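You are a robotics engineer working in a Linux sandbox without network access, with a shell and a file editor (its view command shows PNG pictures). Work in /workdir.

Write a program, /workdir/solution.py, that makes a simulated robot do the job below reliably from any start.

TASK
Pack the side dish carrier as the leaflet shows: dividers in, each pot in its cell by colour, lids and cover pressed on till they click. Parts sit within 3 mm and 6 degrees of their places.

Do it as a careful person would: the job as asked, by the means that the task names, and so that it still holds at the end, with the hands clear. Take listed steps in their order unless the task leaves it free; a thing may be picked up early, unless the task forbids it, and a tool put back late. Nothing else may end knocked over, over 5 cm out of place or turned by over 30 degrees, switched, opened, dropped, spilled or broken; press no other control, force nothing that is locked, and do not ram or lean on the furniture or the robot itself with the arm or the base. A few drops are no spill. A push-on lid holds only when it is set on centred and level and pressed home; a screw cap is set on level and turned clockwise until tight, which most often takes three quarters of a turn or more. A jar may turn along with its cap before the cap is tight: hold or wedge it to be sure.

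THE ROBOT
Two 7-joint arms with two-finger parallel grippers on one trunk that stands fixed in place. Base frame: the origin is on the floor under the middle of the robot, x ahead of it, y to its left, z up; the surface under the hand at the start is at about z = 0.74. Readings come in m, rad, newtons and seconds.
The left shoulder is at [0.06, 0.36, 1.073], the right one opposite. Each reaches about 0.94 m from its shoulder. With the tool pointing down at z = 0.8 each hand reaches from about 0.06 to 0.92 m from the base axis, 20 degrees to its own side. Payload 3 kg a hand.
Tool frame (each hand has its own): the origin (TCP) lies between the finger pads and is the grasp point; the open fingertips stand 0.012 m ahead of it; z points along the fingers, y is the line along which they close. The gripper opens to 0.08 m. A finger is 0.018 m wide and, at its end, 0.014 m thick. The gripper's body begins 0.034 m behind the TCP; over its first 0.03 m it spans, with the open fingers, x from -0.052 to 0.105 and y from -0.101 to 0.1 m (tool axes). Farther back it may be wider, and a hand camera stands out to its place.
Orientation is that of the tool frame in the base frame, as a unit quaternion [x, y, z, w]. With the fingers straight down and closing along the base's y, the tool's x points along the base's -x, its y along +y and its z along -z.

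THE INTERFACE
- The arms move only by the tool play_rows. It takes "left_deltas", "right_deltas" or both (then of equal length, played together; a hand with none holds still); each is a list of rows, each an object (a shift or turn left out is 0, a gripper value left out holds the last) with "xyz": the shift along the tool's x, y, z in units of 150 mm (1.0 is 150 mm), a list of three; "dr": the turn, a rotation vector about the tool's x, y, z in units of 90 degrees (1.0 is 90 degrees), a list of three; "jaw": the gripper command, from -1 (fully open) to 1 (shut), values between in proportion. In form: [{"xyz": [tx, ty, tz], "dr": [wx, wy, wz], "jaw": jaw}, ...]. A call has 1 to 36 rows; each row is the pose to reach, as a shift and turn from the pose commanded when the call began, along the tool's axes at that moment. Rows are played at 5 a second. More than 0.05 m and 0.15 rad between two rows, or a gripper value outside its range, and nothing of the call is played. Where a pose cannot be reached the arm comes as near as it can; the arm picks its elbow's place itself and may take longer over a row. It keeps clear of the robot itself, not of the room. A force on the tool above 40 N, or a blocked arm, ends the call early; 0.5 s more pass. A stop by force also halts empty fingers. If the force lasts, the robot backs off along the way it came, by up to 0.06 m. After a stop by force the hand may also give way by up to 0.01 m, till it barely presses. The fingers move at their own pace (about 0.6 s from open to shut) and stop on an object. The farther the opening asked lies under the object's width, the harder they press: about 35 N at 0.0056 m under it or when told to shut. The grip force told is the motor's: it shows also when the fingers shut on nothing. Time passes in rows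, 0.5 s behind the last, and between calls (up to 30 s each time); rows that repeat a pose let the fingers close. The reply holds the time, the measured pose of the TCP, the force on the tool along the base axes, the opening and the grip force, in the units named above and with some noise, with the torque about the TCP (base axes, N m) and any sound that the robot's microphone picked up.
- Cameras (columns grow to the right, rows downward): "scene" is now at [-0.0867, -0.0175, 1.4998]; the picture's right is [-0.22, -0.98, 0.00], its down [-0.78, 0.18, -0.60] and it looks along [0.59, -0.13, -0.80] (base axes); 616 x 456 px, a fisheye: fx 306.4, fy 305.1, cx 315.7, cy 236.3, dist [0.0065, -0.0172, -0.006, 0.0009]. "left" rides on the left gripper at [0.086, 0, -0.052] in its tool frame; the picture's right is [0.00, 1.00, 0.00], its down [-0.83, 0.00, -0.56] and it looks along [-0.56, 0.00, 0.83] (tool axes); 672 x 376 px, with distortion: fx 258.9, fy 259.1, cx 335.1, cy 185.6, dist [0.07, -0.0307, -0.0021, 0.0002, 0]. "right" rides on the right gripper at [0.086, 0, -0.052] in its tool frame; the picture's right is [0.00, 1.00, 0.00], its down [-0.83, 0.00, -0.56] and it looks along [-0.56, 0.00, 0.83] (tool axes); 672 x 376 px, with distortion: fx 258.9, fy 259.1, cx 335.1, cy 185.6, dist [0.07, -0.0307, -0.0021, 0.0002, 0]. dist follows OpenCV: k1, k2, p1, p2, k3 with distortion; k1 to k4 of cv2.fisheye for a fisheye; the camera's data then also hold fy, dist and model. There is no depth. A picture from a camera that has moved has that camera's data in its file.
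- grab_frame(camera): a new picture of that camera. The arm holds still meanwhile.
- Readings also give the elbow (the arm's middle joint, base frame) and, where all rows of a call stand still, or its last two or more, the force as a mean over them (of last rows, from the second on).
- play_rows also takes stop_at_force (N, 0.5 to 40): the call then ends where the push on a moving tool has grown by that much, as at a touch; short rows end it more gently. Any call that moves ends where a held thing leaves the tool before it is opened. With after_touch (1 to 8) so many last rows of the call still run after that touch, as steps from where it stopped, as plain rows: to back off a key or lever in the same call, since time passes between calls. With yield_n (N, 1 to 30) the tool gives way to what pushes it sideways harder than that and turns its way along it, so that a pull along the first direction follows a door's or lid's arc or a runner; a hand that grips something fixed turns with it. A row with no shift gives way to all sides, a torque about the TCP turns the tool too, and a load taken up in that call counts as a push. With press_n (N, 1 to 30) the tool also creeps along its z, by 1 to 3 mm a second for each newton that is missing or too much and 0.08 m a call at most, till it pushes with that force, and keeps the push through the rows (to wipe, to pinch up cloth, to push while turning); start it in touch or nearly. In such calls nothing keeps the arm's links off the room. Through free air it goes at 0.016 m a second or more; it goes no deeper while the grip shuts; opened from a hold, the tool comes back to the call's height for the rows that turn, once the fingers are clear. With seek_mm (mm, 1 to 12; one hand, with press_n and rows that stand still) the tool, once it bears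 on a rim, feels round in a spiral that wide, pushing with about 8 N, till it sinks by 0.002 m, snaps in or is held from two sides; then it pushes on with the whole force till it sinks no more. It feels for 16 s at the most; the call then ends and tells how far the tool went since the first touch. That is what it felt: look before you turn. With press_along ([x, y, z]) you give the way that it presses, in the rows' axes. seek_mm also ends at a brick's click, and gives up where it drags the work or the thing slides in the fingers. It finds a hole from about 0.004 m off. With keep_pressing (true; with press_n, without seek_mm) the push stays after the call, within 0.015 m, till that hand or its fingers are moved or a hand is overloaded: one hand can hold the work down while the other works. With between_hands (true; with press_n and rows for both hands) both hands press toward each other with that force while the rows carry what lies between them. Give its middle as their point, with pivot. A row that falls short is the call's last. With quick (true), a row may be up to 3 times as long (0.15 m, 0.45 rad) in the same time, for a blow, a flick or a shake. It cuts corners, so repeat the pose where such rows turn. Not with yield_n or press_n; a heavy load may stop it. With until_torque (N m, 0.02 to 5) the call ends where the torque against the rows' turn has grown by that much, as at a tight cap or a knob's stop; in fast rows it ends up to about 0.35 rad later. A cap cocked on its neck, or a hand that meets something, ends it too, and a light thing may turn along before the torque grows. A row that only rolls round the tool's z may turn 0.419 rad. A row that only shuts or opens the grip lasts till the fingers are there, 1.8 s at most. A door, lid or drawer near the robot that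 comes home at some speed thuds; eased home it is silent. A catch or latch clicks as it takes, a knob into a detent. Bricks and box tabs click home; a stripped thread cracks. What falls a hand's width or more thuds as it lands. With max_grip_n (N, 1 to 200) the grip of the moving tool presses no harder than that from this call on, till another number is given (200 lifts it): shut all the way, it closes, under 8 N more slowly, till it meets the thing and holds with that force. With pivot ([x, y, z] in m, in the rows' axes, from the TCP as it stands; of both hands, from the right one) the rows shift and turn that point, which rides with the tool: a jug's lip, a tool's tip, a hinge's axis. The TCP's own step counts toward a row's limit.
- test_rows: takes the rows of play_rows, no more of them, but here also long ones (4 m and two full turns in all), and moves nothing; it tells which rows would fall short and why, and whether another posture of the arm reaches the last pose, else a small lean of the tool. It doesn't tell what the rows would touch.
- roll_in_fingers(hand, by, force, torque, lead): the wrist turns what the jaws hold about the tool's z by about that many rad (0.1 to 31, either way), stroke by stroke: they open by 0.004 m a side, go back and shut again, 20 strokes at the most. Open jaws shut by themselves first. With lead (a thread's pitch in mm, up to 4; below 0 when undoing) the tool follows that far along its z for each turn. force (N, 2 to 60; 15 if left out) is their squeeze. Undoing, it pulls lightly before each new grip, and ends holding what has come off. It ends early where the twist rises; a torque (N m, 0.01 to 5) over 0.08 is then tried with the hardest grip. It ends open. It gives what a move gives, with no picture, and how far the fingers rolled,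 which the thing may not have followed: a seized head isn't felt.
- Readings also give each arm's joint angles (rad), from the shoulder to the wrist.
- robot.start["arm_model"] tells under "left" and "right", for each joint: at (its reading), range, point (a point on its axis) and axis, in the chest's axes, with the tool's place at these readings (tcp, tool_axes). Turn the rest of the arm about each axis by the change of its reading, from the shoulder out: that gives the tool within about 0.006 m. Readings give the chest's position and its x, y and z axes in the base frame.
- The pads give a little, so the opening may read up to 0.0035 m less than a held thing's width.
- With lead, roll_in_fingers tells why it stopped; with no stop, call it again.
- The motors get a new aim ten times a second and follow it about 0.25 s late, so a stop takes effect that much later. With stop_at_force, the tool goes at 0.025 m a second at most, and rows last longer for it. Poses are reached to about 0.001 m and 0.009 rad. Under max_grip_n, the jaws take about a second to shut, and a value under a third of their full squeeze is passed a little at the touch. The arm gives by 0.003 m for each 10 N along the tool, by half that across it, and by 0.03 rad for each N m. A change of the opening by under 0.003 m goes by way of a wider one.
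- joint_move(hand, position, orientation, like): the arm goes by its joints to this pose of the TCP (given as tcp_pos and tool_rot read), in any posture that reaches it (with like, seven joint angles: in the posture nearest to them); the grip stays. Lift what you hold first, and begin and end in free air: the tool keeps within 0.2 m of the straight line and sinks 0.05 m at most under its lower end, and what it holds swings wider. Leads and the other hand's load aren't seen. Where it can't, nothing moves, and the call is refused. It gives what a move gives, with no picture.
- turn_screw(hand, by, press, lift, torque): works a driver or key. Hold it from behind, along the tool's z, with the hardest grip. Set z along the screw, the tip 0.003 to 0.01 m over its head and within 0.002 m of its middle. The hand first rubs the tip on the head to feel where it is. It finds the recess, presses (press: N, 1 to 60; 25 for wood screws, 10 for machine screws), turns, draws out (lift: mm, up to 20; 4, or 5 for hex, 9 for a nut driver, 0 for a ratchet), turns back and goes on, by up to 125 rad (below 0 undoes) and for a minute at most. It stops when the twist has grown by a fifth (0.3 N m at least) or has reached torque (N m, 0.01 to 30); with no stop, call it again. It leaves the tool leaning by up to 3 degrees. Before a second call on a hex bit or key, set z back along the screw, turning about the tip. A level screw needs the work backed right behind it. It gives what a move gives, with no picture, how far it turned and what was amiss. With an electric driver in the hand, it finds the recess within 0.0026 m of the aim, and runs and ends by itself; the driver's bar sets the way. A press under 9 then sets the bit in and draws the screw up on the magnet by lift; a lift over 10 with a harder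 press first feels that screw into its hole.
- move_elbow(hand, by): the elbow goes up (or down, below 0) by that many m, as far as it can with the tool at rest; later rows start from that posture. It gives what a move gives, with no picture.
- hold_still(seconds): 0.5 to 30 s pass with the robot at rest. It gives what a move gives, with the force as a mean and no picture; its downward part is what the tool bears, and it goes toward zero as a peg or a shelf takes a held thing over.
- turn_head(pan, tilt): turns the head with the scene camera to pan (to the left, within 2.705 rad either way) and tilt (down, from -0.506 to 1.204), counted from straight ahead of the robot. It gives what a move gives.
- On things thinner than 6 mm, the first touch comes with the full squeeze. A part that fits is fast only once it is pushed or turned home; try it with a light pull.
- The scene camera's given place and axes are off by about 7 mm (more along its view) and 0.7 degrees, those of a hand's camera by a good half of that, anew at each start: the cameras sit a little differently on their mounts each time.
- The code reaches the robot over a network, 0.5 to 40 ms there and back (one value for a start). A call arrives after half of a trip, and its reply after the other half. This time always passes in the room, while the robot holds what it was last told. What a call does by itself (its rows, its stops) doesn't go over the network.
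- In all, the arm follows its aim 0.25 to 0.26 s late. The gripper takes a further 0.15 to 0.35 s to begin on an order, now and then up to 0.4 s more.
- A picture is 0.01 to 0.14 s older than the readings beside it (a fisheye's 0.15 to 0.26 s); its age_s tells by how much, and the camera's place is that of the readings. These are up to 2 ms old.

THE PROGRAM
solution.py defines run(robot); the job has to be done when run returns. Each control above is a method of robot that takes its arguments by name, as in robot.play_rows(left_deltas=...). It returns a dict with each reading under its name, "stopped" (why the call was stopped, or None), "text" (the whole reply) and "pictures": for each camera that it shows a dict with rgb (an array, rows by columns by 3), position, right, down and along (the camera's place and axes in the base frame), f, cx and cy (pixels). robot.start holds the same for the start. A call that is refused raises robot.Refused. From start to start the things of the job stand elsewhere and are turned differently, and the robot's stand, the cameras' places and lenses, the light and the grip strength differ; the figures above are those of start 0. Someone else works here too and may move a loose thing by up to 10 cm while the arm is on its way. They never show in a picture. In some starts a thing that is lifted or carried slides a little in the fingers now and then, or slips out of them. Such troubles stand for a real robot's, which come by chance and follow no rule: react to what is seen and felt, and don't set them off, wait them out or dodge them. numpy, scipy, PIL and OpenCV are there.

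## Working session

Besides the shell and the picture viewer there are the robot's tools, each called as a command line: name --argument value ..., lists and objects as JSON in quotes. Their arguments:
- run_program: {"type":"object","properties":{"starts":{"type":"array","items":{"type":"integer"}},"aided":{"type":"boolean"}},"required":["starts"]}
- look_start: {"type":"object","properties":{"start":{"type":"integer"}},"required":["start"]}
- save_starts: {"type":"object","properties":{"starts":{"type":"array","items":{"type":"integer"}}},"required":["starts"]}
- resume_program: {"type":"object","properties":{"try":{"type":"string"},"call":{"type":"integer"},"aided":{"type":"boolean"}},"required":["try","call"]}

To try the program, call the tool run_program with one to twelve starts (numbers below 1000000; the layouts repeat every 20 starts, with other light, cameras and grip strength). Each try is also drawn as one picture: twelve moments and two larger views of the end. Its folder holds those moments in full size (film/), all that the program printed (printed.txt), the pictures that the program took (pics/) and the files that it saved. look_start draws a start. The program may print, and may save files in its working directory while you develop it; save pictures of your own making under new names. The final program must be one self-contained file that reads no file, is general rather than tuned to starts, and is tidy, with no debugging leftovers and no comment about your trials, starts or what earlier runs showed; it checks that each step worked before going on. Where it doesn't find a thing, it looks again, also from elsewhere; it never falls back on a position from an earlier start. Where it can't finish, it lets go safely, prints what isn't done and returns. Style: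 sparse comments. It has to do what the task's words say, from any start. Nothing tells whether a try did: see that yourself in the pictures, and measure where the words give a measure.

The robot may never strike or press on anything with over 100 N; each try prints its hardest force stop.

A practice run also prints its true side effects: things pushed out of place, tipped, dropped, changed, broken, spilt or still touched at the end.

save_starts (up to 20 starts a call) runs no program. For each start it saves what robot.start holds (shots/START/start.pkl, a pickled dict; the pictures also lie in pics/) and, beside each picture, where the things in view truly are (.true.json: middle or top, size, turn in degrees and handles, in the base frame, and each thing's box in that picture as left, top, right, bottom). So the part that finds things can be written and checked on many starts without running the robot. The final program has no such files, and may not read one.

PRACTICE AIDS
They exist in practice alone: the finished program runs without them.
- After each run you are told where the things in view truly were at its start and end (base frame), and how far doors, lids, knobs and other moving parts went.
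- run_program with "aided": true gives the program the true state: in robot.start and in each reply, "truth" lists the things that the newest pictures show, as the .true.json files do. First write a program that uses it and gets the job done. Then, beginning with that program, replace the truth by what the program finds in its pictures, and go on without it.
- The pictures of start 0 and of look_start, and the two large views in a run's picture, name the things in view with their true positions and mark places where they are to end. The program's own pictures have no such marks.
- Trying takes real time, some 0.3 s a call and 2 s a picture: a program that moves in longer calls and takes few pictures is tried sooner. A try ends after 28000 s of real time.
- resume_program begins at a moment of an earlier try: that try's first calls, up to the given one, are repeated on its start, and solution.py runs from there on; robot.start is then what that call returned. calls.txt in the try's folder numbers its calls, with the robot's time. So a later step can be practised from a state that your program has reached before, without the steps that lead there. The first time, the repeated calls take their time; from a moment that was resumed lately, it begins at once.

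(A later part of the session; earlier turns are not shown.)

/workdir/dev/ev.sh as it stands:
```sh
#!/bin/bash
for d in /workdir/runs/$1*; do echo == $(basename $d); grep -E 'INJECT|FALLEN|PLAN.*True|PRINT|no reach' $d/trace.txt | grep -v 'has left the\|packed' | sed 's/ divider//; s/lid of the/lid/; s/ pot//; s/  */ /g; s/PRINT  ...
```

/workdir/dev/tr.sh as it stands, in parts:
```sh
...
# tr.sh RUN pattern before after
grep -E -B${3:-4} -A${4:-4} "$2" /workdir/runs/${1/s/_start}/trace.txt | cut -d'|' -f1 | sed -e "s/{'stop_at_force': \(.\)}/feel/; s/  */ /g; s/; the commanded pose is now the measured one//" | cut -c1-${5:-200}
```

```bash
cd /workdir/dev; ./ev.sh 022 | head -120; cat hooks.py
```

```text
== 022_start10
INJECT long
FALLEN long True @15 s 0.84 err[ 0.3 -0.2 0.7] tilt 0/0 6s
INJECT left short
FALLEN left short True @22 s 0.96 err[ 0.2 -0.5 0.6] tilt 97/100 2s
PRINT The right short has moved.
!: the fingers shut to 0 mm on the right short.
FALLEN right short True @70 s 0.99 err[0.2 0.1 0.4] tilt 101/100 2s
PLAN right short left cost 15.3 [ 50. -10.9 14.2] [-0.27 -2.28 1.77]
!: the hand met something on its way down to the right short.
FALLEN right short True @82 s 1.00 err[0. 0.5 0.4] tilt 99/100 2s
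PRINT SKIP right short the right short divider would not go into its place
== 022_start18
INJECT long
FALLEN long True @15 s 0.76 err[ 6.5 -0.3 2.7] tilt 39/13 6s
!: the fingers shut to 0 mm on the long.
FALLEN long False @23 s 0.78 err[-30.1 36.7 -10.3] tilt 0/13 7s
!: the fingers shut to 0 mm on the long.
FALLEN long True @34 s 0.69 err[-29.4 36. -10.3] tilt 0/13 6s
!: the fingers shut to 0 mm on the long.
FALLEN long True @39 s 0.63 err[-3.5 2.9 9.7] tilt 166/13 7s
PRINT The long sits 20 mm off in the fingers.
INJECT left short
INJECT right short
FALLEN right short True @70 s 1.00 err[-0. 0.7 -0.4] tilt 0/0 2s
== 022_start8
INJECT long
FALLEN long True @15 s 0.98 err[-0.1 -0.3 0. ] tilt 72/73 2s
PLAN long left cost 13.3 [96.5 -8.5 19.2] [ 0. -1.93 2.48]
INJECT left short
FALLEN left short True @27 s 0.68 err[ 15.4 0.2 -15.1] tilt 103/8 6s
 no reach [0.5736 0.0099 0.7848] [ 0.1095 -0.1252 -0.9861]
PLAN left short right cost 11.8 [20.3 15.3 17. ] [ 0.31 -2.06 -2.06]
FALLEN left short True @45 s 1.00 err[ 0.5 -0.4 0.7] tilt 97/94 2s
 no reach [0.5734 0.0053 0.7861] [ 0.1172 -0.1275 -0.9849]
PLAN left short right cost 11.8 [20.3 15.3 17. ] [ 0.31 -2.06 -2.06]
PRINT The left short sits 9 mm off in the fingers.
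!: the left short stopped 11 mm over its seat.
PRINT The left short sits 9 mm off in the fingers.
!: the left short stopped 10 mm over its seat.
PRINT The left short sits 11 mm off in the fingers.
!: the left short stopped 8 mm over its seat.
PRINT The left short sits 10 mm off in the fingers.
!: the left short stopped 8 mm over its seat.
PRINT The left short sits 12 mm off in the fingers.
!: the left short stopped 9 mm over its seat.
PRINT The left short sits 11 mm off in the fingers.
!: the left short stopped 10 mm over its seat.
PRINT The left short sits 11 mm off in the fingers.
!: the left short stopped 9 mm over its seat.
PRINT The left short sits 13 mm off in the fingers.
!: the left arm did not arrive (out of reach).
PRINT SKIP left short the left short divider would not go into its place
INJECT right short
FALLEN right short True @93 s 1.00 err[ 0.4 0.1 -0.2] tilt 86/86 2s
PLAN right short right cost 9.1 [34. 13. 17.] [-0. 2.22 2.22]
!: the right short stopped 12 mm over its seat.
PRINT The right short sits 4 mm off in the fingers.
!: the right short stopped 19 mm over its seat.
PRINT The right short sits 9 mm off in the fingers.
!: the right short stopped 18 mm over its seat.
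PRINT The right short sits 14 mm off in the fingers.
!: the right short stopped 19 mm over its seat.
PRINT The right short sits 4 mm off in the fingers.
!: the right short stopped 14 mm over its seat.
PRINT The right short sits 8 mm off in the fingers.
!: the right short stopped 13 mm over its seat.
PRINT The right short sits 13 mm off in the fingers.
!: the right short stopped 14 mm over its seat.
PRINT The right short sits 6 mm off in the fingers.
!: the right short stopped 15 mm over its seat.
PRINT The right short sits 4 mm off in the fingers.
!: the right short stopped 10 mm over its seat.
PRINT The right short sits 6 mm off in the fingers.
!: the right short stopped 13 mm over its seat.
PRINT The right short sits 4 mm off in the fingers.
!: the right short stopped 12 mm over its seat.
PRINT The right short sits 5 mm off in the fingers.
!: the right short stopped 9 mm over its seat.
PRINT The right short sits 7 mm off in the fingers.
!: the right short stopped 12 mm over its seat.
PRINT The right short sits 7 mm off in the fingers.
!: the right short stopped 13 mm over its seat.
PRINT SKIP right short the right short divider would not go into its place


# ---- development hooks
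import pickle as _pk, time as _time, builtins as _bi
_LOG = []
_TR = open('trace.txt', 'w')
_P = []
def trace(*a):
    _bi.print(*a, file=_TR, flush=True)
def print(*a):
    trace('PRINT', *a); _bi.print(*a)
np.set_printoptions(suppress=True, linewidth=200, precision=4)
def _mm(v): return np.round(np.array(v) * 1000, 1)
_play, _look = Arm.play, Arm.look
_N = [0]
def _play2(self, poses, opening=None, **o):
    try:
        return _play(self, poses, opening, **o)
    finally:
        t, g, r = self.pose, poses[-1], self.reply
        extra = {k: v for k, v in r.items() if k not in self.robot.start and 'allow' not in k and 'mean force' not in k and not k.startswith('stopped in')}
        st = r['stopped'] or ''
        trace(f"  #{_N[0]} t{r['clock']} {self.name[0]} n{len(poses)} {t.p} y{t.yaw:.2f} e{_mm(t.p-g.p)} {np.round(turn_vector(t.R@g.R.T)*1000).astype(int)} F{r[self.name+'_wrist_force']} w{self.opening}",
              {k: v for k, v in o.items() if k != 'press_along'} or '', 'TOUCH' if 'as much as was asked' in st else st, extra or '', '|', r[self.name+'_joint angles'])
def _state():
    return {t.name: (t.pose.p, t.pose.R, getattr(t.holder, 'name', None)) for t in _P[0].known} if _P else {}
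def _look2(self):
    v = _look(self)
    trace(f'  #{_N[0]} picture {len(_LOG)} {self.name}')
    pic = dict(v.picture); pic['rgb'] = cv2.imencode('.png', pic['rgb'])[1]
    _LOG.append((self.name, pic, {k: x for k, x in self.robot.last.items() if k != 'pictures'}, f'#{_N[0]}', (self.camera.mount.p, self.camera.mount.R), _state(), self.robot.truth))
    v.index = len(_LOG) - 1
    return v
Arm.play, Arm.look = _play2, _look2
class _Spy:
    def __init__(s, r): s._r = r; s.start = s.last = r.start; s.Refused = r.Refused; s.truth = None
    def __getattr__(s, n):
        def f(**k):
            r = getattr(s._r, n)(**k); _N[0] += 1
            if n == 'grab_frame': s.truth = r.get('truth')
            elif 'clock' in r: s.last = r
            return r
        return f
_NAMES = dict(red='kimchi', green='spinach', yellow='radish', black='black', white='sprout', blue='seaweed')
def _true(t):
    key = 'lid' if isinstance(t, Lid) else _NAMES[t.colour] if isinstance(t, Pot) else 'short' if 'short' in t.name else t.name
    return sorted([x for x in _P[0].arms[0].robot.truth or [] if key in x['name']], key=lambda x: length(t.pose @ t.middle - x['centre']))
def _err(t):
    return ''.join(f"err{_mm(t.pose @ (t.solids[-1][4] / 2 * UP) - x['centre'])} tilt {np.degrees(t.pose.tilt):.0f}/{x.get('tilt')}" for x in _true(t)[:1])
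def _wrap(cls, name):
    f = getattr(cls, name)
    def g(self, thing, views, *a, **k):
        p0, t0 = thing.pose, _time.process_time()
        oth = [] if name == 'check_grip' else self.known
        s0 = support(views, thing, oth, .25) if thing.found else 0
        ex = ''
        if name != 'detect':
            s, p = best_fit(views, thing, oth, [p0], thing.grip_slack if name == 'check_grip' else thing.level_slack, .25)
            if p: ex = f'fit {s:.2f} {_mm((p@thing.grip.p-p0@thing.grip.p)@(p0.R if name == "check_grip" else np.eye(3)))} {_mm(turn_vector(p0.R.T@p.R)).round().astype(int)}'
        r = f(self, thing, views, *a, **k)
        trace(f'{name} {thing.name} {r} {s0:.2f}->{support(views, thing, oth, .25):.2f} {ex} at {thing.pose.p} y{thing.pose.yaw:.3f} moved {thing.offset_from(p0)*1000:.1f} {_err(thing)} {_time.process_time()-t0:.0f}s')
        return r
    setattr(cls, name, g)
_wrap(Bench, 'detect'); _wrap(Bench, 'track'); _wrap(Packer, 'check_grip')
_sg = Bench.seems_gone
def _sg2(self, thing, views, share=0.4):
    r = _sg(self, thing, views, share)
    if r or share != 0.4:
        M = [Match(v, thing, self.known, 6) for v in views]; u = sum(m.usable.mean() for m in M)
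        trace(f'gone? {thing.name} {r} sight {u:.2f} share {sum(m.hits(.0025).mean() for m in M)/(u+1e-9):.2f}')
    return r
Bench.seems_gone = _sg2
_init, _plan, _insp = Packer.__init__, Packer.plan, Packer.inspect
def _init2(self, robot):
    _init(self, robot); _P.append(self)
def _plan2(self, part, *a):
    t0 = _time.process_time(); r = _plan(self, part, *a)
    g = r[1]
    trace('PLAN', part.name, r[0].name, f'cost {g.cost:.1f} {_mm(g.pose.p)} {turn_vector(g.pose.R@FINGERS_DOWN).round(2)} open {g.opening:.3f} makeshift {g.makeshift} yaw {r[2]:.2f} {_time.process_time()-t0:.0f}s')
    return r
def _insp2(self, arm, part, *a):
    r = _insp(self, arm, part, *a); parts = self.lids if part is self.lids[-1] else [part]
    trace('INSPECT', [(p.name, bool(p.done), round(float(p.offset_from(self.seat(p))) * 1000, 1)) for p in parts])
    return r
Packer.__init__, Packer.plan, Packer.inspect = _init2, _plan2, _insp2
_sf = Bench.search_fallen
def _sf2(self, part, views, middle):
    t0, p0 = _time.process_time(), part.pose
    r = _sf(self, part, views, middle)
    if r: part.pose = r
    trace(f'FALLEN {part.name} {bool(r)} pics {[v.index for v in views]} s {support(views, part, self.known, 1.2):.2f} at {part.pose @ part.middle} {_err(part)} {_time.process_time()-t0:.0f}s')
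    for v in views: _LOG[v.index][5][part.name] = (part.pose.p, part.pose.R, 'fallen')
    part.pose = p0
    return r
Bench.search_fallen = _sf2
_reaches = Arm.reaches
def _reaches2(self, *g):
    r = _reaches(self, *g)
    if not r: trace('  no reach', g[-1].p, g[-1].R[:, 2])
    return r
Arm.reaches = _reaches2
_run = run
def run(robot):
    try:
        _run(_Spy(robot))
    finally:
        _pk.dump(_LOG, open('log.pkl', 'wb'))
        _pk.dump(robot.start, open('start.pkl', 'wb'))
_unw = Arm.unwind
def _unw2(self):
    q = self.read('joint angles'); _unw(self)
    if length(q[:3]) > 1.4: trace('PLAN UNWIND', self.name, q, self.read('joint angles'), self.reply['stopped'], _mm(self.pose.p - self.aim.p))
Arm.unwind = _unw2
```

```bash
cd /workdir/dev; awk '/INJECT left short/{f=1} f{print} /stopped 10 mm/{if(f) exit}' ../runs/022_start8/trace.txt | cut -d'|' -f1 | sed -e "s/{'stop_at_force': \(.\)}/feel/; s/  */ /g; s/; the commanded pose is now the measured one//" | cut -c1-190 | grep -v 'picture' | head -90
```

```text
INJECT left short divider row 16 [0.5229 0.0141 0.8319]
 #93 t186.1 r n20 [0.523 0.0142 0.8246] y-0.00 e[ 1. -0.1 -0.1] [ 0 -2 -4] F[0.1, 0.8, -0.1] w0.0101 
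 #94 t187.5 r n2 [0.523 0.0142 0.8246] y-0.00 e[ 0.6 -0.1 -0. ] [ 0 -2 -4] F[0.3, 0.8, -0.1] w0.0 
PRINT Trying again: the left short divider has left the fingers.
 #95 t188.8 r n2 [0.523 0.0142 0.8246] y-0.00 e[ 0.5 -0. -0. ] [ 0 -2 -3] F[0.5, -0.6, -0.3] w0.0132 
 #96 t190.2 r n4 [0.5226 0.0146 0.8541] y-0.00 e[-0. 0.4 -0.5] [ 0 -2 -3] F[-0.8, -1.0, 0.3] w0.0132 
 #97 t192.9 l n11 [0.3697 0.5493 1.0396] y-0.70 e[-0.3 -0.7 -0.4] [1 2 0] F[-0.2, 0.2, 0.0] w0.0802 
 #98 t194.5 r n5 [0.4514 0.0321 0.9555] y-0.30 e[0.6 0.8 0.9] [-3 0 -2] F[-0.3, -0.2, -0.4] w0.0794 
 #100 t197.7 r n13 [ 0.4844 -0.0404 0.9539] y1.20 e[-0.4 -1. -0.7] [ 1 -5 2] F[0.3, 0.4, -0.5] w0.0794 
 #102 t200.9 r n13 [ 0.5568 -0.0111 0.9545] y2.70 e[-1. -0.7 -0.1] [ 0 1 -1] F[-0.3, -0.7, -0.3] w0.0794 
detect left short divider False 0.07->0.07 at [0.5058 0.0142 0.7927] y-0.002 moved 0.0 err[ 0.7 0.2 48.7] tilt 0/2 1s
FALLEN left short divider True pics [27, 28, 29] s 0.68 at [ 0.6694 -0.0308 0.7469] err[ 15.4 0.2 -15.1] tilt 103/8 6s
 #104 t209.0 r n6 [ 0.6966 -0.0639 0.9538] y2.51 e[-2.6 1.4 -0.8] [0 3 3] F[-0.2, 0.5, 0.8] w0.0794 
 #106 t212.3 r n13 [ 0.6234 -0.0808 0.955 ] y1.01 e[ 1.4 -1. 0.4] [-1 2 3] F[0.0, 1.1, -1.0] w0.0794 
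 #108 t215.5 r n13 [ 0.6023 -0.004 0.9549] y-0.49 e[ 0.2 -0.1 0.3] [ 1 -3 2] F[-0.1, -0.3, -0.4] w0.0794 
FALLEN left short divider True pics [30, 31, 32] s 0.82 at [0.5027 0.0221 0.7637] err[-2.3 8.1 2.7] tilt 33/2 2s
PLAN left short divider right cost 4.9 [55. 0. 36.] [-0.16 0. 0. ] open 0.013 makeshift False yaw 0.00 1s
 #111 t221.6 r n10 [0.5573 0.0006 0.8092] y0.00 e[0.3 0.6 1.1] [-3 3 -2] F[-0.6, -0.8, -0.6] w0.0124 
 #112 t223.7 r n8 [0.5573 0.0118 0.7804] y0.00 e[-0.2 -0.1 -0.2] [-3 3 -2] F[0.3, -0.1, -0.3] w0.0124 feel 
 #113 t224.9 r n3 [0.5576 0.0158 0.7824] y0.01 e[ 0.2 -0.6 -0.5] [-9 -1 5] F[-0.4, -0.2, -0.2] w0.0038 {'max_grip_n': 30} 
 #114 t225.8 r n2 [0.5576 0.0158 0.7823] y0.01 e[ 0.2 -0.4 -0.5] [-8 -1 5] F[-0.2, -1.6, 0.5] w0.0038 {'max_grip_n': 30} 
 #115 t227.1 r n4 [0.5579 0.0159 0.7968] y0.01 e[ 0.4 -0.2 -0.9] [-8 2 3] F[0.1, -1.8, -2.6] w0.0035 
 #116 t230.1 r n12 [ 0.4507 -0.0015 0.9535] y-0.34 e[ 0. -1.3 -1.1] [ 3 -1 2] F[0.3, -0.7, -0.3] w0.0025 
 #118 t233.3 r n13 [ 0.4829 -0.0725 0.9544] y1.15 e[ 1.4 -0.1 -0.2] [ 5 1 -2] F[-0.3, 0.6, 0.4] w0.0025 
 #120 t236.6 r n13 [ 0.5557 -0.0463 0.9556] y2.65 e[0.1 0.4 1. ] [ 2 5 -5] F[-0.1, -0.1, -0.6] w0.0025 
detect pan True 0.08->0.85 at [ 0.467 -0.0127 0.74 ] y1.303 moved 71.0 err[-0. -0.7 0. ] tilt 0/0 2s
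 #122 t241.0 l n10 [0.4621 0.2288 0.9312] y-1.50 e[ 0.8 1.6 -2.4] [0 1 3] F[0.0, 1.3, -0.1] w0.0802 
 #123 t246.1 r n21 [0.53 0.0046 0.8378] y-0.18 e[ 0. 0.7 -1.5] [ 0 1 -1] F[0.7, 0.2, -0.8] w0.0 stopped in row 21 (right hand): the held thing left the tool 
PRINT Trying again: the left short divider has left the fingers.
 #124 t247.2 r n2 [0.53 0.0046 0.8378] y-0.18 e[ 0. 0. -0.] [ 0 1 -1] F[-0.1, -0.6, -1.1] w0.0133 
 #125 t248.5 r n4 [0.5311 0.0041 0.8684] y-0.18 e[ 1.1 -0.5 0.6] [ 0 1 -1] F[0.9, 0.2, 0.4] w0.0133 
 #126 t251.1 l n10 [0.3697 0.5501 1.0397] y-0.70 e[-0.3 0.1 -0.3] [-3 -1 -2] F[0.2, 0.3, -0.4] w0.0802 
 #127 t252.8 r n6 [0.4179 0.0294 0.9547] y-0.26 e[-2.1 -0.1 0.1] [-3 1 3] F[0.8, 0.2, 0.6] w0.0794 
 #129 t256.1 r n13 [ 0.4569 -0.0411 0.9545] y1.24 e[ 0.4 -1.2 -0.1] [1 6 3] F[1.5, -0.3, -0.3] w0.0794 
 #131 t259.3 r n13 [ 0.5295 -0.0081 0.9538] y2.73 e[ 1.1 0.3 -0.8] [-5 3 -2] F[0.0, -0.2, -0.6] w0.0794 
detect left short divider False 0.11->0.11 at [0.4756 0.0144 0.8024] y-0.178 moved 0.0 err[-46.4 5.4 54.4] tilt 0/94 1s
FALLEN left short divider True pics [36, 37, 38] s 0.92 at [ 0.4113 -0.0508 0.7642] err[-110.7 -59.8 -0.8] tilt 97/94 2s
 #133 t263.8 r n5 [ 0.4519 -0.0617 0.9556] y2.76 e[1.2 1.2 1. ] [-1 2 3] F[0.4, -0.8, 0.5] w0.0794 
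 #135 t267.0 r n13 [ 0.3795 -0.0954 0.955 ] y1.26 e[-0.1 0.7 0.4] [ 0 -1 5] F[-0.5, 0.6, -0.3] w0.0794 
 #137 t270.3 r n13 [ 0.3412 -0.0287 0.9553] y-0.24 e[-0.2 -1.2 0.7] [-6 0 -2] F[0.3, 0.7, 0.2] w0.0794 
FALLEN left short divider True pics [39, 40, 41] s 0.99 at [0.5224 0.0094 0.766 ] err[0.4 0.4 1. ] tilt 97/94 2s
 no reach [0.5736 0.0099 0.7848] [ 0.1095 -0.1252 -0.9861]
 no reach [0.5831 0.0097 0.7859] [ 0.1095 -0.1252 -0.9861]
 no reach [0.5736 0.0099 0.7848] [ 0.1095 -0.1252 -0.9861]
 no reach [0.5831 0.0097 0.7859] [ 0.1095 -0.1252 -0.9861]
PLAN left short divider right cost 11.8 [20.3 15.3 17. ] [ 0.31 -2.06 -2.06] open 0.050 makeshift True yaw 3.14 0s
 #144 t274.7 r n7 [0.5085 0.0201 0.8257] y-0.04 e[-1.5 2.6 -1.8] [-2 3 0] F[0.3, -0.4, 0.4] w0.0502 
 #145 t278.1 r n14 [0.5004 0.0091 0.7752] y-0.04 e[ 0.6 -2.3 0.4] [0 1 0] F[0.0, 0.6, -0.4] w0.0502 feel 
 #146 t280.4 r n3 [0.5003 0.0091 0.7749] y-0.04 e[ 0.2 -1.3 -0.1] [0 1 0] F[0.3, -0.4, -0.2] w0.0335 {'max_grip_n': 7} 
 #147 t281.8 r n2 [0.5002 0.0091 0.7749] y-0.04 e[ 0.1 -0.9 -0.1] [0 1 0] F[-0.6, 0.6, 0.1] w0.0329 {'max_grip_n': 30} 
 #148 t283.9 r n4 [0.501 0.0098 0.791 ] y-0.04 e[ 0.8 -0. 1.1] [2 1 0] F[-0.3, 0.1, -0.3] w0.0001 stopped in row 4 (right hand): the held thing left the tool 
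PRINT Trying again: the left short divider has left the fingers.
 #149 t285.4 r n2 [0.501 0.0098 0.791 ] y-0.04 e[ 0. -0. 0.] [2 0 0] F[0.7, 0.2, -0.1] w0.0496 
 #150 t286.7 r n4 [0.5017 0.0101 0.8213] y-0.04 e[0.7 0.3 0.3] [2 0 0] F[-0.2, 0.3, 0.3] w0.0496 
 #151 t288.5 r n6 [ 0.4392 -0.0169 0.9599] y0.11 e[-0.1 -1.2 -1.1] [ 0 -3 2] F[-0.1, -0.4, 0.6] w0.0795 
 #153 t291.1 r n10 [ 0.446 -0.0654 0.956 ] y1.20 e[-0.5 1.1 1.4] [ 0 2 -2] F[-0.4, 0.2, -0.9] w0.0795 
 #155 t294.1 r n12 [ 0.4899 -0.0297 0.9619] y2.51 e[ 0.5 -0.5 0.9] [2 0 0] F[0.5, 0.3, 0.7] w0.0795 
detect pan True 0.87->0.87 at [ 0.4668 -0.0125 0.74 ] y1.302 moved 0.5 err[-0.2 -0.5 0. ] tilt 0/0 1s
 #157 t296.4 r n5 [ 0.5571 -0.0537 0.9538] y2.25 e[-1.5 0. -0.8] [1 0 0] F[1.0, 0.1, 0.2] w0.0795 
 #159 t298.6 r n8 [ 0.5222 -0.037 0.9606] y1.55 e[ 0.3 -0.2 -0.4] [6 0 0] F[-0.4, 0.8, -0.6] w0.0795 
 #161 t302.3 r n15 [0.4377 0.0045 0.9433] y-0.16 e[ 0.2 0.5 -0.5] [ 0 2 -6] F[-0.4, 0.2, 0.3] w0.0795 
detect left short divider False 0.18->0.18 at [ 0.5225 -0.0089 0.7844] y0.725 moved 0.0 err[ 1.1 0.9 16.3] tilt 97/94 1s
FALLEN left short divider True pics [45, 46, 47] s 1.00 at [0.5225 0.0066 0.7667] err[ 0.5 -0.4 0.7] tilt 97/94 2s
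 no reach [0.5734 0.0053 0.7861] [ 0.1172 -0.1275 -0.9849]
 no reach [0.5828 0.0048 0.7873] [ 0.1172 -0.1275 -0.9849]
 no reach [0.5828 0.0048 0.7873] [ 0.1172 -0.1275 -0.9849]
PLAN left short divider right cost 11.8 [20.3 15.3 17. ] [ 0.31 -2.06 -2.06] open 0.050 makeshift True yaw 0.00 0s
 #167 t307.7 r n6 [0.511 0.014 0.8288] y-0.07 e[ 1.4 -1. 0.7] [ 3 1 -1] F[0.3, 0.6, -0.6] w0.0497 
 #168 t311.0 r n14 [0.5008 0.0108 0.7737] y-0.07 e[ 0.9 1.5 -1.6] [ 3 -1 0] F[-0.6, 0.2, 0.1] w0.0497 feel 
 #169 t313.8 r n3 [0.5008 0.0109 0.7739] y-0.07 e[ 0.6 1.1 -0.8] [ 3 -1 0] F[-0.4, -0.3, 0.2] w0.0336 {'max_grip_n': 7} 
 #170 t315.2 r n2 [0.5008 0.0109 0.7739] y-0.07 e[ 0.4 0.8 -0.6] [ 3 -1 0] F[-0.5, 0.4, 0.1] w0.0331 {'max_grip_n': 30} 
 #171 t316.6 r n4 [0.4989 0.0113 0.79 ] y-0.07 e[-1.6 1. 0.6] [ 5 -1 -1] F[0.2, 0.4, 0.3] w0.0331 
 #172 t319.5 r n12 [0.4754 0.0092 0.9461] y-0.00 e[-1.7 -0.3 1.6] [-1 0 0] F[0.0, -0.6, 0.1] w0.0331 
 #173 t324.3 l n21 [0.559 0.109 1.0553] y2.82 e[0.1 2.1 2.2] [-1 4 -6] F[1.0, 0.6, 0.8] w0.04 
 #174 t325.2 l n2 [0.5626 0.0906 1.0525] y2.73 e[-2.3 -2.2 -1. ] [ 2 -2 -1] F[-0.1, -0.2, -0.5] w0.04 
 #175 t327.1 l n7 [0.5633 0.0234 0.9842] y2.73 e[-1.6 -2.1 -2.2] [ 0 0 -2] F[-0.1, -0.1, 0.4] w0.04 
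 #176 t328.9 l n6 [0.5646 0.0078 0.9676] y2.73 e[-0.3 0. -1.2] [ 0 0 -2] F[0.5, 0.4, 0.1] w0.04 feel 
 #177 t331.0 l n3 [0.5646 0.0079 0.9683] y2.73 e[-0.2 0.1 -0.1] [ 6 -3 -1] F[0.3, 0.8, 0.6] w0.0022 {'max_grip_n': 30} 
 #178 t332.0 l n2 [0.5646 0.0079 0.9683] y2.73 e[-0.1 0.1 -0.1] [ 8 -2 2] F[0.3, 0.1, 0.4] w0.0022 {'max_grip_n': 30} 
 #179 t333.7 r n2 [0.4756 0.009 0.9458] y-0.01 e[-0.7 -0.4 0.6] [-4 3 -3] F[0.4, 0.3, 0.2] w0.0795 
 #180 t335.2 r n5 [ 0.4762 -0.0763 1.0295] y0.00 e[ 0.1 -0.7 -0.8] [-4 -1 2] F[-0.5, 0.5, 0.2] w0.0795 
 #181 t338.4 r n13 [ 0.3713 -0.5508 1.0398] y0.69 e[ 1.3 -0.8 -0.2] [ 5 4 -6] F[0.2, 0.4, -0.1] w0.0795 
PLAN UNWIND right [ 0.857 -1.443 -1.079 2.564 -1.08 1.721 -0.346] [ 0.36 -0.798 -0.845 2.641 -0.618 1.18 -0.74 ] None [0.1 0.2 0.6]
 #183 t342.3 l n8 [0.5652 0.0068 0.9686] y2.73 e[ 0.5 -1. 0.2] [0 2 0] F[0.2, -0.6, -0.1] w0.0022 
 #184 t344.5 l n8 [0.5195 0.0088 0.9548] y-2.74 e[-0.4 -1.2 0.2] [-1 -2 -3] F[0.1, -0.2, 0.6] w0.0022 
 #186 t347.7 l n13 [0.449 0.0413 0.9546] y-1.24 e[ 0.8 -0.7 0. ] [-4 -1 -2] F[-0.3, 0.1, 0.2] w0.0021 
 #188 t350.9 l n13 [ 0.4116 -0.0265 0.9553] y0.25 e[0.4 0.7 0.7] [-3 -2 -7] F[0.1, 0.5, -0.9] w0.0021 
detect pan True 0.92->0.91 at [ 0.4669 -0.0121 0.74 ] y1.303 moved 0.4 err[-0.1 -0.1 0. ] tilt 0/0 1s
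 #190 t354.4 r n11 [ 0.4591 -0.1856 0.935 ] y1.50 e[-2.1 0.8 1.4] [-3 2 3] F[0.7, -0.1, -0.6] w0.0795 
 #191 t357.0 l n10 [0.4084 0.0386 0.8242] y-0.27 e[-0.6 -0.4 0.4] [-4 3 1] F[0.2, -0.6, -0.2] w0.0021 
```

```bash
cd /workdir; cat src/20_things.py
```

```text
# ---------------------------------------------------------------- things

# How the opponent colours change outward across an edge, and how much any other change counts.
Cue = namedtuple("Cue", "warmth redness brightness any", defaults=(0, 0, 0, 0))
TO_WOOD, FROM_WHITE, FROM_DARK = Cue(warmth=1), Cue(warmth=0.33, brightness=-0.6), Cue(brightness=0.6)
FROM_BROWN, FROM_STEEL = Cue(redness=-2, any=0.18), Cue(warmth=1, any=0.2)
TO_RIM, ANY_WAY = Cue(brightness=1.4), Cue(any=1)
POT_CUES = {"red": Cue(-0.1, -0.8), "green": Cue(0.3, 1, 0.1), "yellow": Cue(-0.5, 0.5, 0.1),
            "black": Cue(0.5, 0, 0.4), "white": Cue(1.3, 0, -0.4), "blue": TO_WOOD}
WOOD_TINT = (0.42, 0, 1.7)
POT_TINTS = {"red": (0.88, 0.6, 1.5), "green": (0.2, -0.38, 1.5), "yellow": (0.64, -0.07, 1.72),
             "black": (0.24, 0.03, 1.3), "white": (0.2, 0, 1.75), "blue": (-0.25, 0.03, 1.45)}


def arc(radius, height, middle, half, count, cue, shown=1):
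    out = spokes(middle[:, None] + np.reshape(half, (-1, 1)) * (2 * np.arange(count) + 1 - count) / count)
    return radius * out + height * UP, np.cross(UP, out), out, cue, np.reshape(shown, (-1, 1, 1))


def bar(start, end, outward, count, cue, shown=1):
    start, end, outward = (np.reshape(value, (-1, 1, 3)) for value in (start, end, outward))
    points = start + (end - start) * np.linspace(0.1, 0.9, count)[:, None]
    return points, end - start, outward, cue, np.reshape(shown, (-1, 1, 1))


def drum(eye, foot, low, rim, high, count, cue, shown=1):
    """The outline of a cylinder or cone, given by the radius and the height of its two ends."""
    near = np.arctan2(eye[:, 1], eye[:, 0])
    radius = foot + (rim - foot) * (eye[:, 2] - low) / (high - low)
    half = np.arccos(np.clip(radius / (length(eye[:, :2]) + 1e-9), -1, 1))
    for *end, facing in ((rim, high, eye[:, 2] > high), (foot, low, eye[:, 2] < low)):
        span = np.where(facing, np.pi - half, half)
        yield arc(*end, near + np.pi * facing, span, 2 * count, cue, shown & (span > 1))
    for out in (spokes(near + half), spokes(near - half)):
        yield bar(foot * out + low * UP, rim * out + high * UP, out, count // 2, cue, shown & (half > 1))


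def sides(half_x, half_y, height):
    """The ends and the outward direction of each side of a level rectangle."""
    for out in spokes(np.arange(4) * np.pi / 2).round():
        half, along = np.array([half_x, half_y, 0]), np.cross(UP, out)
        yield (out - along) * half + height * UP, (out + along) * half + height * UP, out


class Thing:
    """Has its origin under its middle, and rests on the table or rides with a holder."""

    solids = []  # half length, half width, corner radius, bottom, top
    symmetry = np.pi  # 0 if round
    rest = 0.0
    grip_height = 0.0
    search_step = 0.005
    sure = 0.85  # share of the outline that leaves no doubt

    def __init__(self, name):
        self.name, self.holder, self.local = name, None, Pose()
        self.found, self.missed, self.fallen, self.astray = False, True, False, False

    @property
    def pose(self):
        return self.holder.pose @ self.local if self.holder else self.local

    @pose.setter
    def pose(self, pose):
        self.local = self.holder.pose.inverse() @ pose if self.holder else pose

    @property
    def radius(self):
        return self.solids[0][0]

    @property
    def grip(self):
        return Pose(self.grip_height * UP)

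    @property
    def level_slack(self):
        return np.array([0.01, 0.01, 0, 0, 0, 0.1 * bool(self.symmetry)])

    @property
    def search_yaws(self):
        return np.arange(0, self.symmetry + 1e-6, 1.2 * self.search_step / self.radius)

    @property
    def footprint(self):
        if not self.symmetry:
            return ring(self.radius, 0)
        return grid(np.linspace(-1, 1, 11), np.linspace(-1, 1, 7), [0]) * self.solids[0][:3]

    @property
    def middle(self):
        return self.solids[0][4] / 2 * UP

    @property
    def hull(self):
        return np.vstack([self.footprint * [x / self.radius, y / self.solids[0][1], 0] + z * UP
                          for x, y, _, *heights in self.solids for z in heights])

    def nudge(self, step):
        self.local = (self.local @ self.grip).nudged(step) @ self.grip.inverse()

    def found_at(self, pose):
        self.pose, self.found, self.missed = pose, True, False

    def ride_with(self, holder):
        self.holder, self.pose = holder, self.pose

    def rides_with(self, other):
        return self.holder is other or isinstance(self.holder, Thing) and self.holder.rides_with(other)

    def turned_like(self, pose):
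        """Its own pose, given in the turn closest to that pose among those that look the same."""
        yaw = (pose.inverse() @ self.pose).yaw
        return self.pose @ spin((wrap(yaw, self.symmetry) if self.symmetry else 0) - yaw)

    def levelled(self, pose):
        return upright(pose @ self.grip.p, pose.yaw) @ self.grip.inverse()

    def offset_from(self, pose):
        """How far its farthest point is from where it would be in that pose."""
        return length(self.turned_like(pose) @ self.footprint - pose @ self.footprint).max()

    def distance(self, points):
        x, y, z = np.moveaxis(self.pose.inverse() @ points, -1, 0)
        nearest = np.inf
        for half_x, half_y, corner, bottom, top in self.solids:
            level = beyond(abs(x) - half_x + corner, abs(y) - half_y + corner) - corner
            nearest = np.minimum(nearest, beyond(level, np.maximum(bottom - z, z - top)))
        return nearest

    def gaps(self, points):
        """Like the distance, but a hollow counts as free."""
        return self.distance(points)

    def outline(self, eye, count):
        """Edge points as seen from each eye, with their normals, their cues and whether they show."""
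        edges = []
        for *lines, cue, shown in self.edges(eye, count):
            edges.append([*np.broadcast_arrays(*lines, shown, eye[:, None])])
            edges[-1].append(np.ones_like(edges[-1][0][..., :1]) * cue)
        points, along, outward, shown, eyes, cues = (np.concatenate(column, 1) for column in zip(*edges))
        normals = unit(np.cross(along, points - eyes))
        return points, normals * np.sign(dot(normals, outward))[..., None], cues, shown[..., 0] > 0

    def colour_fits(self, view, places):
        return np.ones(len(places), bool)

    def looks_right(self, views, place):
        return True


class Table(Thing):
    solids = [(2, 2, 0, 0, TABLE)]


class Lane(Thing):
    """The room that an arm needs between its shoulder and a place."""

    def __init__(self, shoulder, place, half_width):
        super().__init__("lane")
        way = (place - shoulder)[:2]
        self.solids = [(length(way) / 2 + half_width, half_width, half_width, -1, 1)]
        self.pose = upright((shoulder + place) / 2, np.arctan2(way[1], way[0]))


class Leaflet(Thing):
    solids = [(0.213, 0.03, 0, 0, 0.305)]
    search_step, sure = 0.014, 0.75
    search_yaws = np.linspace(-0.6, 0.6, 17) - np.pi / 2
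    slope = turn([-0.46, 0, 0])

    def distance(self, points):
        return super().distance(self.pose @ (self.pose.inverse() @ points @ self.slope - [0, 0.03, 0]))

    def edges(self, eye, count):
        corner, up = np.array([self.radius, 0, 0]), self.slope @ UP
        yield bar(-corner, corner, -up, 3 * count, TO_WOOD)
        for end in (-corner, corner):
            yield bar(end, end + 0.1 * up, end, count, TO_WOOD)

    def colour_fits(self, view, places):
        return view.tint(places, ring(0.025, 0), 20)[:, 0] < 0.1


class Rack(Thing):
    solids = [(0.061, 0.043, 0, 0, 0.005)]

    def distance(self, points):
        x, y, z = abs(np.moveaxis(self.pose.inverse() @ points, -1, 0))
        posts = beyond(beyond(abs(x - 0.05) - 0.004, y - 0.037), z - 0.016)
        return np.minimum(super().distance(points), posts)


class Pan(Thing):
    solids = [(0.1085, 0.0745, 0, 0, 0.016), (0.103, 0.069, 0, 0, 0.026)]
    search_step = 0.01
    floor, pitch = 0.004, 0.068

    def room_inside(self, points):
        x, y, z = np.moveaxis(self.pose.inverse() @ points, -1, 0)
        return np.min([0.1 - abs(x), 0.066 - abs(y), z - self.floor], 0)

    def gaps(self, points):
        return np.maximum(self.distance(points), self.room_inside(points))

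    def edges(self, eye, count):
        for flange, rim in zip(sides(0.1083, 0.0744, 0.0159), sides(0.103, 0.069, 0.0259)):
            over_flange, over_rim = eye - flange[0], eye - rim[0]
            wider = over_flange @ rim[2] * over_rim[:, 2] < over_rim @ rim[2] * over_flange[:, 2]
            start, end, out = np.where(wider[:, None, None], flange, rim).swapaxes(0, 1)
            underside = np.outer(over_flange @ rim[2] > 0, 0.002 * UP)
            yield bar(start - underside, end - underside, out, 2 * count, TO_WOOD)


# The tool's pose in the part's frame; sway is how the shutting fingers move the part.
# A makeshift grasp only serves to pick up a part that has fallen.
Grasp = namedtuple("Grasp", "cost pose width opening makeshift sway", defaults=(False, Pose()))


class Part(Thing):
    """A thing that is to end on a seat in the pan."""

    width, opening, release, squeeze = 0.0, 0.0, 0.0, 30
    depth = 0.0  # from free air down to the seat
    tolerance, seat_slack, grip_slack = 0.003, [0.01, 0.01, 0, 0, 0, 0], [0.004, 0, 0.004, 0, 0.1, 0]
    leans = (0, -0.2, 0.2, -0.4)
    pick_spins = seat_spins = (0, np.pi)
    clicks, needs_watching, stands_alone = False, False, True

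    def __init__(self, name, seat):
        super().__init__(name)
        self.seat, self.attempts, self.failed_grasps = seat, 0, []
        self.clicked, self.done = False, False

    @property
    def flip(self):
        return Pose(2 * self.middle, turn([np.pi, 0, 0]))

    def markings(self, view, pose):
        """Up to 1 if the view shows what tells its top from its bottom where it should be, down to -1 if not."""
        return 0

    def grasps(self):
        for lean in self.leans:
            pose = tool_pose((self.grip_height + 0.006 * abs(lean)) * UP, 0, lean)
            yield Grasp(5 * abs(lean), pose, self.width, self.opening)
            yield Grasp(5 * abs(lean) + 2, pose, self.width, self.release)

    def makeshift_grasps(self):
        """Across a round part's waist; the closer to its top the hand comes from, the better."""
        width = 2 * self.radius
        for lean, back, room in grid(np.arange(-20, 12) * np.pi / 20, [0.003, 0.01], [0.008, 0.02]):
            cost = 10 + 8 * abs(wrap(lean + 0.25)) + 300 * back - 50 * room
            pose = tool_pose((1 + 0.3 * np.cos(lean)) * self.middle, 0, lean).backed(back)
            yield Grasp(cost, pose, width, width + room, True)

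    def second_grasp(self, first):
        """How the other hand takes over what the first grasp cannot turn upright, or None if it can."""
        if first.R[2, 2] > 0.3:
            return Grasp(0, tool_pose(self.grip.p + 0.001 * UP, first.yaw + np.pi, 0.2), self.width, self.width + 0.011)
        return None


class Divider(Part):
    rest, grip_height, search_step, sure = 0.005, 0.032, 0.0025, 0.7
    width, opening, release, depth = 0.003, 0.013, 0.012, 0.04
    seat_slack, needs_watching, stands_alone = [0, 0.005, 0.002, 0, 0.02, 0.04], True, False
    height = 0.034

    def __init__(self, name, seat, half_length, notches):
        super().__init__(name, seat)
        self.solids, self.notches = [(half_length, 0.0015, 0, 0, self.height)], notches

    def edges(self, eye, count):
        top = self.height * UP
        for start, end, out in sides(self.radius - 0.0002, 0.0015, 0):
            facing, along = (eye - end) @ out > 0, np.cross(UP, out)
            yield bar(end, end + top, out + along, count, FROM_BROWN, facing != ((eye - end) @ along > 0))
            if out[1]:
                yield bar(start + top, end + top, out + UP, count, FROM_BROWN, facing != (eye[:, 2] > self.height))
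                yield bar(start, end, out - UP, count, FROM_BROWN, facing != (eye[:, 2] < 0))

    def has_tint(self, tint):
        return (tint[..., 1] > 0.09) & (tint[..., 1] < 0.4) & (tint[..., 0] < 0.75)

    def colour_fits(self, view, places):
        return self.has_tint(view.tint(places, [0.026 * UP]))

    def markings(self, view, pose):
        def gaps(pose):
            colours, shown = view.sample(pose @ (grid(*self.notches)[:, None] + grid(across, [0], [0])))
            return 3 + (np.ptp(colours[..., 2], axis=1) * shown.all(1)).mean()

        across = np.linspace(-0.006, 0.006, 13)
        return np.tanh(np.log(gaps(pose) / gaps(pose @ self.flip)))

    def grasps(self):
        """Rolled, high or off the middle, the hand finds room. A deep grip rights a leaning divider."""
        shifts = [0, -0.018, 0.018, -0.055, 0.055]
        options = grid([0, -0.08, 0.08, -0.16, 0.16], shifts, [0, 0.004], [0, -0.25])
        if self.fallen:
            shifts = np.linspace(-1, 1, 5) * (self.radius - 0.018)
            options = np.vstack([options, grid(np.linspace(-0.9, 0.9, 13), shifts, [-0.008], [0])])
        for roll, shift, rise, lean in options:
            cost = 12 * abs(roll) + 40 * abs(shift) + 200 * abs(rise) + 8 * abs(lean)
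            pose = Pose([shift, 0, self.grip_height + rise], turn([roll, 0, 0])) @ tool_pose([0, 0, 0], 0, lean)
            opening = max(self.opening, 0.008 + 0.027 * np.tan(abs(roll)))
            yield Grasp(cost, pose, self.width, opening, sway=Pose(0.004 * UP, turn([roll, 0, 0])).backed(0.004))

    def makeshift_grasps(self):
        """By its two long edges."""
        shifts = np.linspace(0.034, self.radius - 0.003, 4)
        for side, roll, shift, lean, room in grid([-1, 1], [0, -0.25, 0.25], shifts, [0, -0.3, 0.3], [0.006, 0.016]):
            cost = 10 + 12 * abs(roll) + 20 * shift + 9 * abs(lean) - 100 * room
            face = Pose(self.middle + [shift - 0.03 * abs(lean), 0, 0], turn([side * np.pi / 2 + roll, 0, 0]))
            pose = (face @ tool_pose([0, 0, 0], np.pi, lean)).backed(0.013 + 0.01 * abs(lean) - 0.017 * abs(roll))
            yield Grasp(cost, pose, self.height, self.height + room, True)

    def second_grasp(self, first):
        return Grasp(0, tool_pose([first.p[0] - 0.09, 0, self.grip_height]), self.width, 0.04)


class Pot(Part):
    solids = [(0.026, 0.026, 0.026, 0, 0.046)]
    symmetry, grip_height = 0, 0.0475
    width, opening, release, squeeze, depth = 0.052, 0.08, 0.06, 20, 0.04
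    pick_spins = np.arange(24) * np.pi / 12
    seat_spins = grid(np.arange(4) * np.pi / 2, [0.6, np.pi / 4, 0.97]).sum(1)

    def __init__(self, colour, seat):
        super().__init__(f"{colour} pot", seat)
        self.colour, self.sure = colour, 0.65 if colour == "black" else 0.75

    def edges(self, eye, count):
        cue = ANY_WAY if self.holder or self.fallen else POT_CUES[self.colour]
        if self.colour != "black" or not isinstance(self.holder, Pan):  # its wall mirrors the steel
            yield from drum(eye, 0.0229, 0.001, 0.0258, 0.0458, count, cue)
        yield arc(0.0241, 0.0458, 0 * eye[:, 0], np.pi, 3 * count, TO_RIM, unit(eye - 0.046 * UP)[:, 2] > 0.25)

    def makeshift_grasps(self):
        """Also by its two ends, to get it out of a cell."""
        yield from super().makeshift_grasps()
        height = 2 * self.middle[2]
        for yaw, back in grid([0, np.pi], [0.015, 0.024, 0.029]):
            pose = Pose(self.middle, turn([np.pi / 2, 0, 0])) @ tool_pose([0, 0, 0], yaw)
            yield Grasp(28 + 100 * back, pose.backed(back), height, height + 0.014, True)

    def has_tint(self, tint, rivals=(WOOD_TINT,)):
        nearest = length(tint[..., None, :] - [*POT_TINTS.values(), *rivals]).argmin(-1)
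        return nearest == list(POT_TINTS).index(self.colour)

    def markings(self, view, pose):
        """The food is mottled, the bottom plain."""
        facing, across = unit(pose.inverse() @ view.pose.p - self.middle)[2], np.linspace(-0.011, 0.011, 7)
        colours, shown = view.sample(pose @ grid(across, across, [0.046 * (facing > 0)]).reshape(7, 7, 3))
        mottling = np.median(abs(np.diff(tints(colours)[..., 2], 2)))
        return facing * np.tanh(np.log(mottling / 0.018 + 0.01)) * (shown.all() and abs(facing) > 0.3)

    def colour_votes(self, view, places):
        """For each place 1 if a pot there has this wall colour, -1 if not, 0 if its wall does not show."""
        eye = view.pose.p - places
        wall = 0.025 * spokes(np.arctan2(eye[:, 1:2], eye[:, :1]) + np.linspace(-0.8, 0.8, 7)) + 0.032 * UP
        shown = (length(eye[:, :2]) > 0.35 * eye[:, 2]) & view.shows(places + wall[:, 3])
        return np.where(self.has_tint(view.tint(places, wall), ()), 1, -1) * shown

    def colour_fits(self, view, places):
        return self.colour_votes(view, places) > 0

    def looks_right(self, views, place):
        return sum(self.colour_votes(view, place[None])[0] for view in views) > 0


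class Lid(Part):
    solids = [(0.029, 0.029, 0.029, 0, 0.009), (0.008, 0.008, 0.008, 0.008, 0.023)]
    symmetry, grip_height = 0, 0.0235
    width, opening, release, depth = 0.016, 0.045, 0.03, 0.016
    pick_spins = seat_spins = np.arange(24) * np.pi / 12
    clicks, tolerance, grip_slack = True, 0.002, [0.004, 0, 0.004, 0, 0.02, 0]
    on_pot = Pose(0.0395 * UP)

    def __init__(self, pot):
        super().__init__(f"lid of the {pot.name}", pot.seat @ self.on_pot)
        self.pot = pot

    def edges(self, eye, count):
        near = np.arctan2(eye[:, 1], eye[:, 0])
        if self.fallen:
            above = eye[:, 2] > 0.0045
            yield from drum(eye, 0.0291, 0.0002, 0.0291, 0.0091, count, ANY_WAY)
            yield from drum(eye, 0.008, 0.009, 0.008, 0.0225, count // 2, ANY_WAY, above)
            yield arc(0.0262, 0, near + np.pi, 1.5, count, TO_RIM, ~above)
        elif isinstance(self.holder, Arm):  # shaded by the hand
            yield arc(0.0291, 0.0091, near, np.pi, 4 * count, ANY_WAY)
            yield arc(0.0291, 0.0002, near, 1.2, 2 * count, ANY_WAY)
        else:
            yield arc(0.0291, 0.0091, near, np.pi, 4 * count, FROM_WHITE)

    def has_tint(self, tint):
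        return (length(tint[..., :2]) < 0.13) & (tint[..., 2] > 1.45)

    def colour_fits(self, view, places):
        return self.has_tint(view.tint(places, ring(0.017, 0.009, 8)))


class Cover(Part):
    solids = [(0.108, 0.074, 0, 0, 0.057), (0.04, 0.007, 0, 0.056, 0.084)]
    grip_height, search_step = 0.076, 0.006
    width, opening, release, squeeze, depth = 0.015, 0.045, 0.04, 60, 0.06
    seat_slack = [0.005, 0.005, 0.002, 0.02, 0.02, 0.05]
    leans = (0, -0.2, 0.2)
    clicks, needs_watching = True, True

    def edges(self, eye, count):
        cue = FROM_STEEL if self.holder or self.fallen else TO_WOOD
        for start, end, out in sides(0.10755, 0.0737, 0.05705):
            yield bar(start, end, out, 2 * count, cue, (eye - end) @ out < 0)
        for start, end, out in sides(0.0393, 0.0066, 0.0824):
            yield bar(start, end, out, count, FROM_DARK, (eye - end) @ out < 0)

    def makeshift_grasps(self):
        return []

    def has_tint(self, tint):
        return length(tint[..., :2]) < 0.2

    def colour_fits(self, view, places):
        return view.tint(places, ring(0.002, 0.08, 3))[:, 2] < 1.55
```

```bash
cd /workdir/dev; cat sv.py | head -40; python sv.py 3 0.62 022s8:30 022s8:31 022s8:32 022s8:33 022s8:35 022s8:48 022s8:50 022s8:51 022s8:52
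```

```text
"""sv.py cols scale RUN:idx[:name[:w:h]] ... draws the believed state on logged pictures"""
from off import *
cols,sc=int(sys.argv[1]),float(sys.argv[2]);C={};ims=[]
for a in sys.argv[3:]:
    r,i,*rest=a.split(':')
    if r not in C: C[r]=load(r.replace('s','_start'))[0]
    v=C[r][int(i)];S=state(v)
    T=[t for k,t in S.items() if not rest or k==rest[0].replace('_',' ')]
    crop=(T[0].pose@(T[0].grip.p*.6),int(rest[1]),int(rest[2])) if len(rest)>1 else None
    im=draw(v,T,sc,crop,list(S.values()));cv2.putText(im,a,(3,12),0,.4,(0,255,255),1);ims.append(im)
sheet(ims,cols)
```

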